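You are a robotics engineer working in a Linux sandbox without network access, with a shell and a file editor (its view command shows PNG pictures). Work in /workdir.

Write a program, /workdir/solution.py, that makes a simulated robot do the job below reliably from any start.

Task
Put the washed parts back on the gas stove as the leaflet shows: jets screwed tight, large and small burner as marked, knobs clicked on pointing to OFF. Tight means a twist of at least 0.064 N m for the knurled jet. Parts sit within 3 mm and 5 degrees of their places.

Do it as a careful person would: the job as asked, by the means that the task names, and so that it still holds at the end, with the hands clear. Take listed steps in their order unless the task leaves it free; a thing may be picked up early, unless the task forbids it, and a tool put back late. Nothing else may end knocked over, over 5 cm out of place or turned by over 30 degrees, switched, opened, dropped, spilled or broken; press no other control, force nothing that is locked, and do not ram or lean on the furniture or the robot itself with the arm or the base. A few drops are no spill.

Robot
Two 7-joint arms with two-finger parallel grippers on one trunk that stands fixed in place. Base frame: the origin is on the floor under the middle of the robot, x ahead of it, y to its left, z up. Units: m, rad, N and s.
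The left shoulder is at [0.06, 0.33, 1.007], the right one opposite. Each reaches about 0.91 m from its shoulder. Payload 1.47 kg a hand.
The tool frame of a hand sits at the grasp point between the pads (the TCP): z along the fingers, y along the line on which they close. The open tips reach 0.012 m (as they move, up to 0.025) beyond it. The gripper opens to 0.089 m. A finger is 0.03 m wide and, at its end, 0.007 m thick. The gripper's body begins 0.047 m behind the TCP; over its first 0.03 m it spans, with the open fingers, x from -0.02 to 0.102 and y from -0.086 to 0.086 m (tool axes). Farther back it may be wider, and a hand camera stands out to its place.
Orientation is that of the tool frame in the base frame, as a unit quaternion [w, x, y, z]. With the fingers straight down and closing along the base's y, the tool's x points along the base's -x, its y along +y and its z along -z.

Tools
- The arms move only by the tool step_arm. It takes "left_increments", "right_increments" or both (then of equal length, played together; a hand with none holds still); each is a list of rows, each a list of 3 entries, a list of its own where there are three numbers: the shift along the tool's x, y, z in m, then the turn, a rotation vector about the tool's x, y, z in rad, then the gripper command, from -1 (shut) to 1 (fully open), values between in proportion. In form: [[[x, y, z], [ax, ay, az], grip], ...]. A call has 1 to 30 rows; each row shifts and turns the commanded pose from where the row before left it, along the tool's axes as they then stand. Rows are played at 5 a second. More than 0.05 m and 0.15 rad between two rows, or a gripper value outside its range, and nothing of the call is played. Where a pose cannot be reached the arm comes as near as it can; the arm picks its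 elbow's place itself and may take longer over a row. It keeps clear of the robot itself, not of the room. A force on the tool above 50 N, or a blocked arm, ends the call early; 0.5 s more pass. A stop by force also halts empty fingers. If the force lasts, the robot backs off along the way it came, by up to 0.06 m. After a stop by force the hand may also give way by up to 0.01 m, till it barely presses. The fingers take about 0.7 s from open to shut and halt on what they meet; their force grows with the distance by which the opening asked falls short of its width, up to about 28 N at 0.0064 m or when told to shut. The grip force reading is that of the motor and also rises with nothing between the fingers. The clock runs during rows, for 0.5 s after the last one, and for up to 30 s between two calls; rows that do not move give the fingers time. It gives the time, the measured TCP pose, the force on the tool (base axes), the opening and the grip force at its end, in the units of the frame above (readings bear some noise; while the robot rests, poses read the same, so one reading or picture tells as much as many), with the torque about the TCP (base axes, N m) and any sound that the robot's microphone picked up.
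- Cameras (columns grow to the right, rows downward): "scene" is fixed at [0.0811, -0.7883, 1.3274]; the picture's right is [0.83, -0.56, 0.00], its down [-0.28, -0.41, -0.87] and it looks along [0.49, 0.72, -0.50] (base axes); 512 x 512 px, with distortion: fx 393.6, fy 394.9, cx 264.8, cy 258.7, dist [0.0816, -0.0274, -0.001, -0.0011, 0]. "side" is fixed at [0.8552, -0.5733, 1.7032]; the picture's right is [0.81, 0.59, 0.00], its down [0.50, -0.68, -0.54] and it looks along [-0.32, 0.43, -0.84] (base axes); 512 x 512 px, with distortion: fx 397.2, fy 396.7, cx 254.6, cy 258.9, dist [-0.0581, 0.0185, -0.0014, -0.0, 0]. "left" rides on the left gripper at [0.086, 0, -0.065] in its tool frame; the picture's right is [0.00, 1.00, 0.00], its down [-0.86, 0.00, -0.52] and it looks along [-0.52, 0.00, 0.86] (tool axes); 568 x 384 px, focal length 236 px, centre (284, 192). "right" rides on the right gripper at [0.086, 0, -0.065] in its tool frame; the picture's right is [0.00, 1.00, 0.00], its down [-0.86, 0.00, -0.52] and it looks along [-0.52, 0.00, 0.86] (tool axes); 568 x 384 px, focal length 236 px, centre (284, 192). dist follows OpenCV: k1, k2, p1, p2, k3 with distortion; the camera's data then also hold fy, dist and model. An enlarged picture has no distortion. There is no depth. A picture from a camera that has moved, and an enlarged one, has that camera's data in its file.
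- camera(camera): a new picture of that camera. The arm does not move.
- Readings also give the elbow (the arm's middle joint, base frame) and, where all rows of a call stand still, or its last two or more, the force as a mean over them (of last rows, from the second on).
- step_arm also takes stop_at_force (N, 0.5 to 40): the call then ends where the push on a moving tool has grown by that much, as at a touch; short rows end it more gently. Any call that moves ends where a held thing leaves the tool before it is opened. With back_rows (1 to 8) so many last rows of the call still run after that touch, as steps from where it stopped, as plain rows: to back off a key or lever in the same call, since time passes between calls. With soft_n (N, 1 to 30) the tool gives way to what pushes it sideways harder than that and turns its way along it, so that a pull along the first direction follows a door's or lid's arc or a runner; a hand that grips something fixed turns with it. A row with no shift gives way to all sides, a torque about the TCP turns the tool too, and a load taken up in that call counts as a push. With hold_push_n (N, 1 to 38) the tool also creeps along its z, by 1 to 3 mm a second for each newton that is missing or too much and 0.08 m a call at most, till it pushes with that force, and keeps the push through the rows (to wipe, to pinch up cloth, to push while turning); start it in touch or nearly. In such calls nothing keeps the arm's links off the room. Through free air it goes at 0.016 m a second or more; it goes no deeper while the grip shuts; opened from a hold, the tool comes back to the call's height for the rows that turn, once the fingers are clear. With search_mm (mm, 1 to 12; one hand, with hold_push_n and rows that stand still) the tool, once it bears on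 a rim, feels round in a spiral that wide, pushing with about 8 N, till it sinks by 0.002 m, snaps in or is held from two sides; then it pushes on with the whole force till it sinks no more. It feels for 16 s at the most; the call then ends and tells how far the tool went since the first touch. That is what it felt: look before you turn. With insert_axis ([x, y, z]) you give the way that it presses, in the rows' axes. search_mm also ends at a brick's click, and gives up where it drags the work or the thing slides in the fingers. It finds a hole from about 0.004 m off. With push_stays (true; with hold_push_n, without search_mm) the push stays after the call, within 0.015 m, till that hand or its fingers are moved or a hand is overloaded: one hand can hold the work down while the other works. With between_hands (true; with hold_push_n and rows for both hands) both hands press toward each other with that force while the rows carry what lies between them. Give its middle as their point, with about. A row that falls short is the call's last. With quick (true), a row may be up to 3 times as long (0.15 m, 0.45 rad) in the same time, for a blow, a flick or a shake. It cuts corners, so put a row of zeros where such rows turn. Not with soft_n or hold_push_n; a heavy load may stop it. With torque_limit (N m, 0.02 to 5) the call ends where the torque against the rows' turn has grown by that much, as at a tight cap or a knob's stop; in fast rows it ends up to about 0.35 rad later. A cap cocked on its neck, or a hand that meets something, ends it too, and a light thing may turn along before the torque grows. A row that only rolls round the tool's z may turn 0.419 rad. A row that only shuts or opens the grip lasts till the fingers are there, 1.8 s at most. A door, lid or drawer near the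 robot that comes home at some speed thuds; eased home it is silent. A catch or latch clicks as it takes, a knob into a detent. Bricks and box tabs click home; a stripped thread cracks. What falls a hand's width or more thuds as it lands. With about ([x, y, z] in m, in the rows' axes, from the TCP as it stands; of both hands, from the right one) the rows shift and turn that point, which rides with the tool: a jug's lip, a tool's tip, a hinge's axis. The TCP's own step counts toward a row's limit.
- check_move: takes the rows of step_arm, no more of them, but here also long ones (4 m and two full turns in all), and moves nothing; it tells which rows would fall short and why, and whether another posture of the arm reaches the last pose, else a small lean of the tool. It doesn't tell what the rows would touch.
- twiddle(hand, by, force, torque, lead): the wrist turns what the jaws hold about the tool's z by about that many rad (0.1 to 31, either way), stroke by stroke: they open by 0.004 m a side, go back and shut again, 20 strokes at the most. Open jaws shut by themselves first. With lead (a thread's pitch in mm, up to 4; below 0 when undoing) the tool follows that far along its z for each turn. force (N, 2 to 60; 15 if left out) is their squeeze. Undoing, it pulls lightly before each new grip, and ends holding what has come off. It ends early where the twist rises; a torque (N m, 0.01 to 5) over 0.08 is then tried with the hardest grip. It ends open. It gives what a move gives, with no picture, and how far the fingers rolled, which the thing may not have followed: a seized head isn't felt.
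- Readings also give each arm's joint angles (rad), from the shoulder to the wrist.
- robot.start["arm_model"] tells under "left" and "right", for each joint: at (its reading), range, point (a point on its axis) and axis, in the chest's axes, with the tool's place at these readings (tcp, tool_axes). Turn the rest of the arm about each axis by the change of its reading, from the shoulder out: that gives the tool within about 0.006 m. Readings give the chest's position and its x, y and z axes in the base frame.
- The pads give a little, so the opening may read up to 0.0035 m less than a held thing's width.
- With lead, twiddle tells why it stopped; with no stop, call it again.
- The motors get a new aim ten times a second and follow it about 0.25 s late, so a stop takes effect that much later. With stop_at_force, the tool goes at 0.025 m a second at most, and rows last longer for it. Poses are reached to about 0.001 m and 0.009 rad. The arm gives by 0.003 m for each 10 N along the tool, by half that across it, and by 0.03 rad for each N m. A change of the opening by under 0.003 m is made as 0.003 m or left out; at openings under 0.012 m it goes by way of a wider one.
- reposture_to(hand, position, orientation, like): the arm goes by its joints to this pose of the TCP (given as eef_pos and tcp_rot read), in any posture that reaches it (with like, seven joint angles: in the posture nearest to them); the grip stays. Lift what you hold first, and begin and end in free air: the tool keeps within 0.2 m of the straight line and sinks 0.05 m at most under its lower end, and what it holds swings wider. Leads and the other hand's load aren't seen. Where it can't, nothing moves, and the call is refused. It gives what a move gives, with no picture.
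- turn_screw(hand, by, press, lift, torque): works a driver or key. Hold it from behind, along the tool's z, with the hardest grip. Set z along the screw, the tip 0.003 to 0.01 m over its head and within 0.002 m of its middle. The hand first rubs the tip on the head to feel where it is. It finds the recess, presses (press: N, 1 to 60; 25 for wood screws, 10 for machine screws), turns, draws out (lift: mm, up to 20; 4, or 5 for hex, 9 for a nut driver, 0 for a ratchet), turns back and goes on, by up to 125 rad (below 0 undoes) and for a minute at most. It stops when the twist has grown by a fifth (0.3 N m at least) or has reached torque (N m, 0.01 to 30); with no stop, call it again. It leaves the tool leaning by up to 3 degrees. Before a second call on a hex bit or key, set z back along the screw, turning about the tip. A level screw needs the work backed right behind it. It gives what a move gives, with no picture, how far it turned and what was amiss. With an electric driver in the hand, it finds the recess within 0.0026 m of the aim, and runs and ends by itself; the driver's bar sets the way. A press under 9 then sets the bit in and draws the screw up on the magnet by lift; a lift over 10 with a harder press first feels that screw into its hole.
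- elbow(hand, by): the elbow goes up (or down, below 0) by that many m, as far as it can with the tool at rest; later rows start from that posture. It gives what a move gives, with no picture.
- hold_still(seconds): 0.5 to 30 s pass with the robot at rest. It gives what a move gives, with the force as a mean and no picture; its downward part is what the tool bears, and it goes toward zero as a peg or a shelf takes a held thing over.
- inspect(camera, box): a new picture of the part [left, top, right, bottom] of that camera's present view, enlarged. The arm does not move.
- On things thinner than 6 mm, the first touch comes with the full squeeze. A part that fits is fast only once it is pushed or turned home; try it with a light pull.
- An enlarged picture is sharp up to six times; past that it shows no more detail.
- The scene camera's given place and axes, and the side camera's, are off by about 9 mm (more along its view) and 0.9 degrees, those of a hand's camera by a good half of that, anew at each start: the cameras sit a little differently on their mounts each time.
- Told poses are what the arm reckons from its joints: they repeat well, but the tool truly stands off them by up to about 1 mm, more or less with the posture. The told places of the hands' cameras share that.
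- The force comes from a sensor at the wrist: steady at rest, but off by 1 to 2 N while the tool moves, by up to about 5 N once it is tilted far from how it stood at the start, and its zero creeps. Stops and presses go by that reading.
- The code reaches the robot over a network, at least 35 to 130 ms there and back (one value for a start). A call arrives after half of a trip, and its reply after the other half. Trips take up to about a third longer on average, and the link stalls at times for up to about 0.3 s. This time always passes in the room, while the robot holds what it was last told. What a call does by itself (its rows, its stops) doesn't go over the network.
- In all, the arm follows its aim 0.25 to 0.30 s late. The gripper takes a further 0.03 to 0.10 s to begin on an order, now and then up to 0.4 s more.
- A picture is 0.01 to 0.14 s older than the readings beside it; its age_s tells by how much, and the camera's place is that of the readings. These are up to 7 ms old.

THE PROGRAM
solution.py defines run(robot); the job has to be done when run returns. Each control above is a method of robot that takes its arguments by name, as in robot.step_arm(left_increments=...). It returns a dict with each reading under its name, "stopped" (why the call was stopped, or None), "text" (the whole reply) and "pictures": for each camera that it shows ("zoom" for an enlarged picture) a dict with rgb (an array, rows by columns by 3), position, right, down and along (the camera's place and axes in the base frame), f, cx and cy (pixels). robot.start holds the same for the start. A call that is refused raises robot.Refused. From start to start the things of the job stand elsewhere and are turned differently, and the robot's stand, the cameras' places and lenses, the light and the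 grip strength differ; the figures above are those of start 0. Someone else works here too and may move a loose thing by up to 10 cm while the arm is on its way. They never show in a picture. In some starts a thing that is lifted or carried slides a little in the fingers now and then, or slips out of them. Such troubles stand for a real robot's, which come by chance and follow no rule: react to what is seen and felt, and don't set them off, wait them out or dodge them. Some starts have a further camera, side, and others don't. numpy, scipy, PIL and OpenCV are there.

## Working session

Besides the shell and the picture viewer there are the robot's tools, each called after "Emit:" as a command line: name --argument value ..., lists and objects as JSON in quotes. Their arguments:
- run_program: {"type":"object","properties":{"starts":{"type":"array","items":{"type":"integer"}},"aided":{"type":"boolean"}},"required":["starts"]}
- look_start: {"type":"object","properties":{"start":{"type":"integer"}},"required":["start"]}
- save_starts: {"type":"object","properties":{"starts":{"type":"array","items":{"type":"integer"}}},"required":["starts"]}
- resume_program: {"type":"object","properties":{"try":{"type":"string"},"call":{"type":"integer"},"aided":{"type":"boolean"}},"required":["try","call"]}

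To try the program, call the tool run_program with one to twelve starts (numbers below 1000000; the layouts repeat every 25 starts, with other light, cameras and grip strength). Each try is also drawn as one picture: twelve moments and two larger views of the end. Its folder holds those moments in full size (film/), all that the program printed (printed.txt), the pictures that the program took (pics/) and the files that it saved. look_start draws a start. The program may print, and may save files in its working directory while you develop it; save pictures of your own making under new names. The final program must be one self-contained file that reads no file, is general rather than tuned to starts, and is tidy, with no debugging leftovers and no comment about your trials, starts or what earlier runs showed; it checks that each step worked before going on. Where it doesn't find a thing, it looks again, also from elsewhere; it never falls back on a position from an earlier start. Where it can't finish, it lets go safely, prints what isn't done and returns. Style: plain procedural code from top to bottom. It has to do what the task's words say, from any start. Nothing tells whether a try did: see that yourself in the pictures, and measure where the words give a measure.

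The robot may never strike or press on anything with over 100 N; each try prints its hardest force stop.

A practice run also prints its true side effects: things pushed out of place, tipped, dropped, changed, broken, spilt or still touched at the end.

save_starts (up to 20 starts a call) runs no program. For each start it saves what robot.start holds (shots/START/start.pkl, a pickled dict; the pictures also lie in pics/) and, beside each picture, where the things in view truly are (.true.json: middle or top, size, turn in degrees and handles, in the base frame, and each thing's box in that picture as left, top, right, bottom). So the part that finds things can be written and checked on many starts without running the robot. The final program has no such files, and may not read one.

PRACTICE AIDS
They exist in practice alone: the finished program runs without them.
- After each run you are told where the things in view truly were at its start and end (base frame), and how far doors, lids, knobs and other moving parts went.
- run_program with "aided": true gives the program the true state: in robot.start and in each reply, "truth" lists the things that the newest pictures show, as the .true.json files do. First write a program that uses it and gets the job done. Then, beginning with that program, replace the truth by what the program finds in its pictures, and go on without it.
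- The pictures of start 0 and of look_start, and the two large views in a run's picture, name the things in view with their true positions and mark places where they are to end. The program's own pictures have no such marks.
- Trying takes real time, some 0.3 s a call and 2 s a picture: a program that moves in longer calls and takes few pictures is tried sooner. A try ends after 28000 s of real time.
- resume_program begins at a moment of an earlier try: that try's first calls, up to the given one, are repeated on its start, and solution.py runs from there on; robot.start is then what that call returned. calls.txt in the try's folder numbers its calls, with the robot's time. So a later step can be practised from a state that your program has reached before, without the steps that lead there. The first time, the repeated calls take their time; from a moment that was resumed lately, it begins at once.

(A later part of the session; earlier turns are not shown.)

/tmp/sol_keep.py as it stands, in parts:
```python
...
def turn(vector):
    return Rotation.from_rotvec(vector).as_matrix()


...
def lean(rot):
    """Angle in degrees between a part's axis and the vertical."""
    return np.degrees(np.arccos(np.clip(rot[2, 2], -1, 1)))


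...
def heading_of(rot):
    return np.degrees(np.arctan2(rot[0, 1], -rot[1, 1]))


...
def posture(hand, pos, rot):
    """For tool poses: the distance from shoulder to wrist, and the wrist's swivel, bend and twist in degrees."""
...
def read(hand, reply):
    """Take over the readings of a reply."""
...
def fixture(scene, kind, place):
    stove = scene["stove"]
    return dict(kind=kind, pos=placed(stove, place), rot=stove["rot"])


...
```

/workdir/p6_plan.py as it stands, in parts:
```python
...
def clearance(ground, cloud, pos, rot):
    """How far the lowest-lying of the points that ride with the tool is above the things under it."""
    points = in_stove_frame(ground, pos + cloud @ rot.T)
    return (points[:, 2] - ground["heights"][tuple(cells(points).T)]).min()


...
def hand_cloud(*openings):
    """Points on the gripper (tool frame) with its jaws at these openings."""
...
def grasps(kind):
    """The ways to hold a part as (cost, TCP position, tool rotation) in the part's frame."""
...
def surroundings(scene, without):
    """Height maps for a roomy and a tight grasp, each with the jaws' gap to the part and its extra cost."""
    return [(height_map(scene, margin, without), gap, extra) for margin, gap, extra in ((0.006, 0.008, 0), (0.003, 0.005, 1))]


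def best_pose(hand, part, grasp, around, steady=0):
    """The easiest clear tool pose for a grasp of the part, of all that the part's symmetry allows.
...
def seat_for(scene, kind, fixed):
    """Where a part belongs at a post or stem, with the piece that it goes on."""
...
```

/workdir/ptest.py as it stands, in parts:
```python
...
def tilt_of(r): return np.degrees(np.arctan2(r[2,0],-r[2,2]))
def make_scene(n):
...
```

View /workdir/start0/pics/000_side.png

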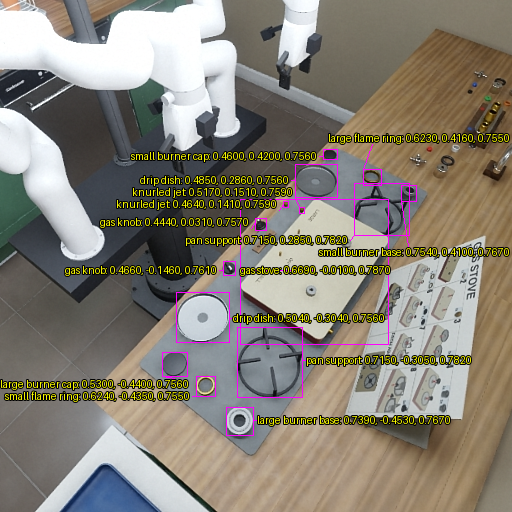

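```bash
cd /workdir && cat > /tmp/a.py <<'EOF'
import os,sys
os.chdir('/workdir');sys.path.insert(0,'/workdir')
exec(open('ptest.py').read().split("if __name__")[0])
scene=make_scene(1)
for p in scene['parts']: print(p['kind'],p['pos'],lean(p['rot']),np.degrees(np.arctan2(p['rot'][1,0],p['rot'][0,0])))
for name in('jet','dish','base','ring','cap'):
    for size,post,stem in zip(('large','small'),POSTS,STEMS):
        k=name if name in STOCK else size+' '+name
        fixed=fixture(scene,'post',post);seat=seat_for(scene,k,fixed)
        part=min((p for p in scene['parts'] if p['kind']==k and not p['seated']),key=lambda p:-np.sign(post[1])*p['pos'][1])
        part.update(pos=seat['pos'],rot=seat['rot'],seated=True)
seat=seat_for(scene,'support',fixture(scene,'post',POSTS[0]))
part=max((p for p in scene['parts'] if p['kind']=='support'),key=lambda p:p['pos'][1])
a=surroundings(scene,[part]);b=surroundings(scene,[part,seat['on']])
for hand in scene['hands']:
  for g in grasps('support'):
    p,q=best_pose(hand,part,g,a),best_pose(hand,seat,g,b)
    print(hand['name'],round(g[0],2),g[1],round(tilt_of(g[2])),p['cost'],q['cost'])
hand=scene['hands'][0]
for g in grasps('support')[::4]:
  for k in range(4):
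    R=part['rot']@turn(UP*k*np.pi/2);pos=part['pos']+R@g[1];rot=R@g[2]
    print(round(tilt_of(rot)),round(heading_of(rot)),np.round(posture(hand,pos+UP*.02,rot),3),clearance(a[1][0],hand_cloud(.007,.017),pos,rot))
EOF
python /tmp/a.py
```

```text
dish [ 0.584 -0.358  0.75 ] 0.0 -89.99999999999999
dish [0.583 0.222 0.75 ] 0.0 -89.99999999999999
knob [ 0.496 -0.151  0.747] 23.999999999999975 -9.835790099958807
knob [0.516 0.07  0.75 ] 8.537736462515939e-07 -6.000000000000001
jet [ 0.493 -0.076  0.74 ] 0.0 -101.0
jet [0.561 0.027 0.75 ] 0.0 43.99999999999999
large base [ 0.795 -0.498  0.75 ] 0.0 -89.99999999999999
large cap [ 0.607 -0.487  0.75 ] 0.0 -43.0
large ring [0.659 0.363 0.75 ] 0.0 152.0
support [ 0.764 -0.363  0.749] 0.0 -45.00000000000001
support [0.886 0.258 0.746] 4.999999999999992 -48.10860158242976
small base [0.767 0.384 0.75 ] 8.537736462515939e-07 -70.0
small cap [0.529 0.356 0.75 ] 8.537736462515939e-07 129.0
small ring [ 0.721 -0.501  0.75 ] 0.0 109.99999999999999
left 1.42 [-0.045  0.     0.083] 0 inf inf
left 1.01 [-0.045  0.     0.082] 0 inf inf
left 0.57 [-0.045  0.     0.08 ] 0 inf inf
left 0.12 [-0.045  0.     0.078] 0 inf inf
left 1.55 [-0.04   0.     0.083] 0 inf inf
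left 1.14 [-0.04   0.     0.082] 0 inf inf
left 0.7 [-0.04  0.    0.08] 0 inf inf
left 0.24 [-0.04   0.     0.078] 0 inf inf
left 1.55 [-0.05   0.     0.083] 0 inf inf
left 1.14 [-0.05   0.     0.082] 0 inf inf
left 0.7 [-0.05  0.    0.08] 0 inf inf
left 0.24 [-0.05   0.     0.078] 0 inf inf
left 1.83 [-0.036  0.     0.083] 0 inf inf
left 1.43 [-0.036  0.     0.082] 0 inf inf
left 0.98 [-0.036  0.     0.08 ] 0 inf inf
left 0.53 [-0.036  0.     0.078] 0 inf inf
left 1.83 [-0.054  0.     0.083] 0 inf inf
left 1.43 [-0.054  0.     0.082] 0 inf inf
left 0.98 [-0.054  0.     0.08 ] 0 inf inf
left 0.53 [-0.054  0.     0.078] 0 inf inf
left 1.5 [-0.049  0.     0.083] 10 inf 0.16340775874145821
left 1.09 [-0.049  0.     0.081] 10 inf 0.1613494154752414
left 0.64 [-0.049  0.     0.08 ] 10 inf 0.15916834528405469
left 0.2 [-0.048  0.     0.077] 10 inf 0.1547973191642401
left 1.63 [-0.044  0.     0.083] 10 inf 0.22458910458307924
left 1.22 [-0.044  0.     0.082] 10 inf 0.22212010112197678
left 0.77 [-0.044  0.     0.081] 10 inf 0.21950010893633157
left 0.33 [-0.043  0.     0.078] 10 inf 0.21423735274037914
left 1.63 [-0.054  0.     0.082] 10 inf 0.11385651920957272
left 1.22 [-0.054  0.     0.081] 10 inf 0.11221448049501548
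left 0.77 [-0.053  0.     0.079] 10 inf 0.11047836869134095
left 0.33 [-0.053  0.     0.077] 10 inf 0.10701134811896625
left 1.92 [-0.04   0.     0.084] 10 inf 0.28193471879299364
left 1.5 [-0.04   0.     0.083] 10 inf 0.2791412307900352
left 1.06 [-0.04   0.     0.082] 10 inf 0.27617442403626374
left 0.62 [-0.039  0.     0.079] 10 inf 0.2702070705796273
left 1.92 [-0.058  0.     0.081] 10 inf 0.08256076843609465
left 1.5 [-0.058  0.     0.08 ] 10 inf 0.08125587841406362
left 1.06 [-0.057  0.     0.079] 10 inf 0.07988012428868886
left 0.62 [-0.057  0.     0.076] 10 inf 0.07714523998424991
left 1.58 [-0.053  0.     0.082] 20 inf 0.05401550778978455
left 1.14 [-0.052  0.     0.08 ] 20 inf 0.054049367190682304
left 0.68 [-0.052  0.     0.079] 20 inf 0.054085845734046484
left 0.28 [-0.051  0.     0.077] 20 inf 0.054160904566434506
left 1.7 [-0.048  0.     0.083] 20 inf 0.0524942464817027
left 1.27 [-0.048  0.     0.082] 20 inf 0.052523795090666875
left 0.8 [-0.047  0.     0.081] 20 inf 0.05255558509105146
left 0.4 [-0.046  0.     0.078] 20 inf 0.05262084568533652
left 1.7 [-0.058  0.     0.08 ] 20 inf 0.05558208036371816
left 1.27 [-0.057  0.     0.079] 20 inf 0.05562054155723262
left 0.8 [-0.057  0.     0.077] 20 inf 0.05566202586009168
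left 0.4 [-0.056  0.     0.075] 20 inf 0.05574754823982865
left 1.99 [-0.044  0.     0.085] 20 inf 0.05130831548186992
left 1.55 [-0.044  0.     0.083] 20 inf 0.05133460940474089
left 1.09 [-0.044  0.     0.082] 20 inf 0.05136285989884895
left 0.69 [-0.043  0.     0.08 ] 20 inf 0.0514207248161721
left 1.99 [-0.061  0.     0.078] 20 inf 0.05686953200753671
left 1.55 [-0.061  0.     0.077] 20 inf 0.056911900368175186
left 1.09 [-0.06   0.     0.076] 20 inf 0.056957635442718375
left 0.69 [-0.06   0.     0.074] 20 inf 0.0570520452719364
left 1.62 [-0.056  0.     0.08 ] 30 inf 0.28960598051875913
left 1.15 [-0.056  0.     0.079] 30 inf 0.29242774135137317
left 0.66 [-0.055  0.     0.078] 30 inf 0.29548153721668663
left 0.33 [-0.054  0.     0.075] 30 inf 0.30181021625420523
left 1.75 [-0.052  0.     0.082] 30 inf 0.26138243921284987
left 1.27 [-0.052  0.     0.081] 30 inf 0.2639481423558849
left 0.79 [-0.051  0.     0.08 ] 30 inf 0.2667256399922253
left 0.46 [-0.05   0.     0.078] 30 inf 0.2724841479735165
left 1.75 [-0.061  0.     0.077] 30 inf 0.3192960309527251
left 1.27 [-0.06   0.     0.076] 30 inf 0.3223741978547179
left 0.79 [-0.06   0.     0.075] 30 inf 0.3257046723853001
left 2.04 [-0.049  0.     0.084] 30 inf 0.23992602940359972
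left 1.56 [-0.048  0.     0.083] 30 inf 0.24228744723059492
left 1.08 [-0.047  0.     0.082] 30 inf 0.2448445201808657
left 0.75 [-0.046  0.     0.08 ] 30 inf 0.2501481895569292
left 2.04 [-0.064  0.     0.075] 30 inf 0.34404022740263673
left 1.56 [-0.064  0.     0.074] 30 inf 0.3473234696610188
left 1.08 [-0.063  0.     0.073] 30 inf 0.350875231959594
right 1.42 [-0.045  0.     0.083] 0 inf inf
right 1.01 [-0.045  0.     0.082] 0 inf inf
right 0.57 [-0.045  0.     0.08 ] 0 inf inf
right 0.12 [-0.045  0.     0.078] 0 inf inf
right 1.55 [-0.04   0.     0.083] 0 inf inf
right 1.14 [-0.04   0.     0.082] 0 inf inf
right 0.7 [-0.04  0.    0.08] 0 inf inf
right 0.24 [-0.04   0.     0.078] 0 inf inf
right 1.55 [-0.05   0.     0.083] 0 inf inf
right 1.14 [-0.05   0.     0.082] 0 inf inf
right 0.7 [-0.05  0.    0.08] 0 inf inf
right 0.24 [-0.05   0.     0.078] 0 inf inf
right 1.83 [-0.036  0.     0.083] 0 inf inf
right 1.43 [-0.036  0.     0.082] 0 inf inf
right 0.98 [-0.036  0.     0.08 ] 0 inf inf
right 0.53 [-0.036  0.     0.078] 0 inf inf
right 1.83 [-0.054  0.     0.083] 0 inf inf
right 1.43 [-0.054  0.     0.082] 0 inf inf
right 0.98 [-0.054  0.     0.08 ] 0 inf inf
right 0.53 [-0.054  0.     0.078] 0 inf inf
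right 1.5 [-0.049  0.     0.083] 10 inf inf
right 1.09 [-0.049  0.     0.081] 10 inf inf
right 0.64 [-0.049  0.     0.08 ] 10 inf inf
right 0.2 [-0.048  0.     0.077] 10 inf 0.41779489419892696
right 1.63 [-0.044  0.     0.083] 10 inf inf
right 1.22 [-0.044  0.     0.082] 10 inf inf
right 0.77 [-0.044  0.     0.081] 10 inf inf
right 0.33 [-0.043  0.     0.078] 10 inf inf
right 1.63 [-0.054  0.     0.082] 10 inf 0.3383169248579601
right 1.22 [-0.054  0.     0.081] 10 inf 0.3354028658936852
right 0.77 [-0.053  0.     0.079] 10 inf 0.33230803595994535
right 0.33 [-0.053  0.     0.077] 10 inf 0.32608365364369457
right 1.92 [-0.04   0.     0.084] 10 inf inf
right 1.5 [-0.04   0.     0.083] 10 inf inf
right 1.06 [-0.04   0.     0.082] 10 inf inf
right 0.62 [-0.039  0.     0.079] 10 inf inf
right 1.92 [-0.058  0.     0.081] 10 inf 0.27242686332446764
right 1.5 [-0.058  0.     0.08 ] 10 inf 0.26982015000032905
right 1.06 [-0.057  0.     0.079] 10 inf 0.26705348494985953
right 0.62 [-0.057  0.     0.076] 10 inf 0.2614946945136267
right 1.58 [-0.053  0.     0.082] 20 inf 0.03835845436998211
right 1.14 [-0.052  0.     0.08 ] 20 inf 0.03837298229614015
right 0.68 [-0.052  0.     0.079] 20 inf 0.038388478548534846
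right 0.28 [-0.051  0.     0.077] 20 inf 0.038419833345699476
right 1.7 [-0.048  0.     0.083] 20 inf 0.037230666288009584
right 1.27 [-0.048  0.     0.082] 20 inf 0.03724228640904232
right 0.8 [-0.047  0.     0.081] 20 inf 0.037254622408535845
right 0.4 [-0.046  0.     0.078] 20 inf 0.037279380671430655
right 1.7 [-0.058  0.     0.08 ] 20 inf 0.03951917096162609
right 1.27 [-0.057  0.     0.079] 20 inf 0.03953679645802001
right 0.8 [-0.057  0.     0.077] 20 inf 0.03955565928333213
right 0.4 [-0.056  0.     0.075] 20 inf 0.039594041487297914
right 1.99 [-0.044  0.     0.085] 20 inf 0.03635071291309423
right 1.55 [-0.044  0.     0.083] 20 inf 0.03636012963433946
right 1.09 [-0.044  0.     0.082] 20 inf 0.03637007086021059
right 0.69 [-0.043  0.     0.08 ] 20 inf 0.03638983008837878
right 1.99 [-0.061  0.     0.078] 20 inf 0.04047287933558132
right 1.55 [-0.061  0.     0.077] 20 inf 0.04049313345873946
right 1.09 [-0.06   0.     0.076] 20 inf 0.040514853373837735
right 0.69 [-0.06   0.     0.074] 20 inf 0.040559200073999636
right 1.62 [-0.056  0.     0.08 ] 30 inf 0.24768592379986454
right 1.15 [-0.056  0.     0.079] 30 inf 0.24997923685759732
right 0.66 [-0.055  0.     0.078] 30 inf 0.25245246543668604
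right 0.33 [-0.054  0.     0.075] 30 inf 0.2575486696920626
right 1.75 [-0.052  0.     0.082] 30 inf 0.21781178620669828
right 1.27 [-0.052  0.     0.081] 30 inf 0.21984964403493068
right 0.79 [-0.051  0.     0.08 ] 30 inf 0.22204745674724874
right 0.46 [-0.05   0.     0.078] 30 inf 0.22657609530266026
right 1.75 [-0.061  0.     0.077] 30 inf 0.27951836693988485
right 1.27 [-0.06   0.     0.076] 30 inf 0.2820698211939707
right 0.79 [-0.06   0.     0.075] 30 inf 0.2848214051683522
right 2.04 [-0.049  0.     0.084] 30 inf 0.19540566382619454
right 1.56 [-0.048  0.     0.083] 30 inf 0.19724152561645725
right 1.08 [-0.047  0.     0.082] 30 inf 0.19922159971903086
right 0.75 [-0.046  0.     0.08 ] 30 inf 0.2033016723748995
right 2.04 [-0.064  0.     0.075] 30 inf 0.3063160364902884
right 1.56 [-0.064  0.     0.074] 30 inf 0.3090755355212218
right 1.08 [-0.063  0.     0.073] 30 inf 0.3120514784852175
-3 -48 [  0.756  -0.233  89.563 -45.335] -0.07344635057726201
-4 42 [ 0.758 -0.616 89.529 49.054] -0.07345925210574444
3 132 [  0.821  -0.591  88.586 138.757] -0.08853527366348335
4 -138 [   0.819   -0.235   88.613 -135.315] -0.08724240360136315
-3 -48 [  0.76   -0.255  89.507 -45.091] -0.08093794612251215
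-4 42 [ 0.762 -0.593 89.477 48.795] -0.08098310147220034
3 132 [  0.817  -0.573  88.638 138.546] -0.08104367811823332
4 -138 [   0.815   -0.255   88.663 -135.089] -0.07971855423490715
-3 -48 [  0.753  -0.212  89.62  -45.582] -0.06595475503201209
-4 42 [ 0.755 -0.639 89.582 49.316] -0.06593540273928855
3 132 [  0.824  -0.609  88.535 138.966] -0.09470497070752781
4 -138 [   0.822   -0.216   88.565 -135.54 ] -0.09476625296781893
-3 -48 [  0.763  -0.272  89.462 -44.897] -0.08477122175762575
-4 42 [ 0.764 -0.576 89.435 48.588] -0.08484218016427858
3 132 [  0.814  -0.558  88.68  138.376] -0.07721040248311961
4 -138 [   0.812   -0.271   88.702 -134.906] -0.0758594755428289
-3 -48 [  0.75   -0.194  89.666 -45.78 ] -0.06212148684747887
-4 42 [ 0.753 -0.657 89.624 49.527] -0.06207633149779079
3 132 [  0.827  -0.624  88.494 139.132] -0.09986013739326649
4 -138 [   0.825   -0.2     88.526 -135.718] -0.09502533032475324
7 -48 [  0.723  -7.469  82.388 -48.172] -0.038061413661816035
6 42 [ 0.727  7.043 82.884 52.034] -0.0415859937062677
13 132 [  0.857   5.591  96.238 140.43 ] -0.10432131905408548
14 -138 [   0.853   -6.837   95.879 -137.132] -0.10220341257351906
7 -48 [  0.726  -7.462  82.364 -47.911] -0.04828363617102782
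6 42 [ 0.73   7.037 82.86  51.757] -0.048239978693523144
13 132 [  0.854   5.635  96.322 140.228] -0.09735662536279832
14 -138 [   0.85    -6.883   95.957 -136.915] -0.09741954753157622
7 -48 [  0.719  -7.477  82.412 -48.436] -0.023591496425124592
6 42 [ 0.724  7.049 82.908 52.312] -0.03493200871901225
13 132 [  0.861   5.548  96.155 140.631] -0.11046082915545274
14 -138 [   0.857   -6.792   95.802 -137.348] -0.09801147938497556
7 -48 [  0.729  -7.455  82.345 -47.703] -0.05142141826966007
6 42 [ 0.733  7.032 82.84  51.538] -0.0514031718427056
13 132 [  0.851   5.67   96.388 140.064] -0.09144753524015337
14 -138 [   0.847   -6.919   96.02  -136.739] -0.08927245389584904
7 -48 [  0.716  -7.483  82.432 -48.649] -0.016853712991348413
6 42 [ 0.721  7.054 82.928 52.537] -0.0317688155698298
13 132 [  0.864   5.513  96.089 140.79 ] -0.11498251040548568
14 -138 [   0.86    -6.756   95.74  -137.519] -0.10255857168555882
17 -48 [  0.691 -15.515  75.351 -52.11 ] 0.021354884002215746
16 42 [ 0.698 15.471 76.475 56.071] -0.004959444434465943
23 132 [  0.894  11.432 103.714 141.284] -0.12723015344431765
24 -138 [   0.888  -13.079  103.025 -138.114] -0.09839864759003436
17 -48 [  0.694 -15.475  75.36  -51.822] 0.004136776978972967
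16 42 [ 0.701 15.434 76.479 55.771] -0.010760170188300666
23 132 [  0.891  11.5   103.824 141.084] -0.1180525498340459
24 -138 [   0.885  -13.149  103.127 -137.899] -0.09940260239891574
17 -48 [  0.688 -15.556  75.342 -52.399] 0.02712530107827127
16 42 [ 0.695 15.507 76.472 56.373] -0.0027587200157751512
23 132 [  0.898  11.364 103.604 141.482] -0.13280775571944514
24 -138 [   0.891  -13.008  102.923 -138.326] -0.10400655854294127
17 -48 [  0.697 -15.443  75.367 -51.594] -0.0019195497653484717
16 42 [ 0.703 15.405 76.481 55.532] -0.016840751325426173
23 132 [  0.888  11.554 103.912 140.923] -0.112870467746915
24 -138 [   0.882  -13.206  103.21  -137.727] -0.10440814046649383
17 -48 [  0.685 -15.588  75.335 -52.633] 0.04086740426242286
16 42 [ 0.692 15.536 76.47  56.617] 0.003321853670769759
23 132 [  0.9    11.31  103.517 141.64 ] -0.13798983780657603
24 -138 [   0.894  -12.953  102.842 -138.495] -0.09540101914021915
27 -48 [  0.662 -24.633  68.7   -57.351] 0.04889254829332923
26 42 [ 0.671 24.867 70.554 61.313] 0.028763818960574228
33 132 [  0.929  17.128 110.962 141.371] -0.1534237138826322
34 -138 [   0.922  -19.151  109.983 -138.311] -0.09925323762358995
27 -48 [  0.665 -24.555  68.738 -57.028] 0.05169821362450999
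26 42 [ 0.674 24.796 70.58  60.981] 0.02377384356970247
33 132 [  0.926  17.22  111.092 141.168] -0.14708069896497922
34 -138 [   0.919  -19.247  110.105 -138.094] -0.10423871206425517
27 -48 [  0.659 -24.712  68.663 -57.677] 0.04665458838537939
26 42 [ 0.669 24.937 70.528 61.647] 0.03375378690086528
33 132 [  0.933  17.036 110.831 141.573] -0.16235021297637386
34 -138 [   0.925  -19.056  109.861 -138.526] -0.09648569437693655
27 -48 [  0.668 -24.499  68.666 -56.774] 0.05287169988171381
26 42 [ 0.676 24.746 70.5   60.719] 0.020867726555756083
33 132 [  0.923  17.299 111.135 141.002] -0.14127006925973362
34 -138 [   0.916  -19.327  110.14  -137.917] -0.09803629791440027
27 -48 [  0.657 -24.782  68.53  -57.942] 0.04334056804059394
26 42 [ 0.667 25.    70.406 61.918] 0.0345116289101407
33 132 [  0.934  16.967 110.665 141.731] -0.16914490993132503
34 -138 [   0.926  -18.985  109.701 -138.695] -0.10108093578215793
```

```bash
cd /workdir && grep -n "hold dish" -B3 runs/016_start9/log.txt | cut -c1-200 | head -8; grep -o "w [0-9.]* q" runs/016_start9/log.txt | sort | uniq -c | sort -k3 -n | awk '{printf "%s:%s ",$3,$1}'; echo; ls runs/016_start9 | grep -v -E "ov_|view_"; du -sh runs; df -h /workdir | tail -1
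```

```text
287-   554.0 l n7 at [0.5045 0.232  0.7791] h0 t0 err [ 0.6  0.4 -0.5] F [ 0.  -0.4 -0.3] T [0.06 0.01 0.01] w 21.2 q [ 28  17 -15 132   8  32   7] e-0.02 est 0.379 [ 1 32 13] {'stop_at_force': 4}  
288-   555.2 l n2 at [0.5044 0.232  0.7796] h0 t0 err [0.5 0.4 0. ] F [-0.3 -0.8  0.4] T [0.22 0.04 0.08] w 5.2 q [ 28  17 -15 132   7  32   8] e-0.02 est 0.379 [ 1 32 13]   
289-   558.3 l n12 at [0.5042 0.2321 0.8213] h0 t0 err [ 0.3  0.5 -1. ] F [-0.1  0.  -1.2] T [-0.05 -0.01  0.01] w 4.4 q [ 29  10 -16 131   4  39   9] e-0.02 est 0.383 [ 0 39 13]   
290:# l !hold dish[[0.5029 0.2951 0.7816] l9.2 y-0 s0.49] moved [-0.6598  2.0497 10.0159] [-9.2993 -0.2423 -0.0191] ov85  TRUE err [-0.1  0.1 -0. ] tilt 10 yaw 87.0
291-   562.8 l n18 at [0.6046 0.098  0.874 ] h-30 t0 err [ 0.6  0.3 -0.9] F [-0.1 -0.4 -1.1] T [0.   0.01 0.02] w 4.4 q [ 36  28 -12  96  -5  55  -2] e-0.02 est 0.522 [12 56  2]   
292-# l !mate post[[0.6474 0.0815 0.8077] l0.0 y-0 s0.50] [-1.8793  2.8363 -0.    ] ov86
293:# l !hold dish[[0.6376 0.158  0.8448] l0.2 y-30 s0.51] moved [-0.3749  0.2413  0.4911] [-0.5871 -0.2583 -0.0022] ov87  TRUE err [-0.3  0.  -0.7] tilt 0 yaw 57.0
294-   566.1 l n11 at [0.6146 0.022  0.8742] h-30 t1 err [ 0.4  0.5 -0.5] F [-0.1 -0.2 -1. ] T [-0.03  0.01  0.02] w 4.4 q [ 40  37 -10  82  -5  61   4] e-0.02 est 0.566 [12 62  7]   
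4.0:6 4.4:6 5.2:2 6.8:14 10.0:14 14.9:58 15.2:8 19.6:1 20.0:5 20.8:4 21.2:3 22.4:3 22.8:6 23.2:4 25.6:8 26.0:6 26.4:12 26.8:42 27.2:4 27.6:4 30.4:4 30.8:10 42.3:8 43.6:5 44.0:2 44.8:8 57.6:7 58.0:14 58.4:5 59.6:3 60.0:8 60.8:7 73.6:3 74.0:7 74.4:7 74.8:4 88.4:16 88.8:96 
calls.txt
film
film.png
log.txt
pics
printed.txt
solution.py
693M	runs
/dev/vda        252G  2.1G   80G   3% /
```

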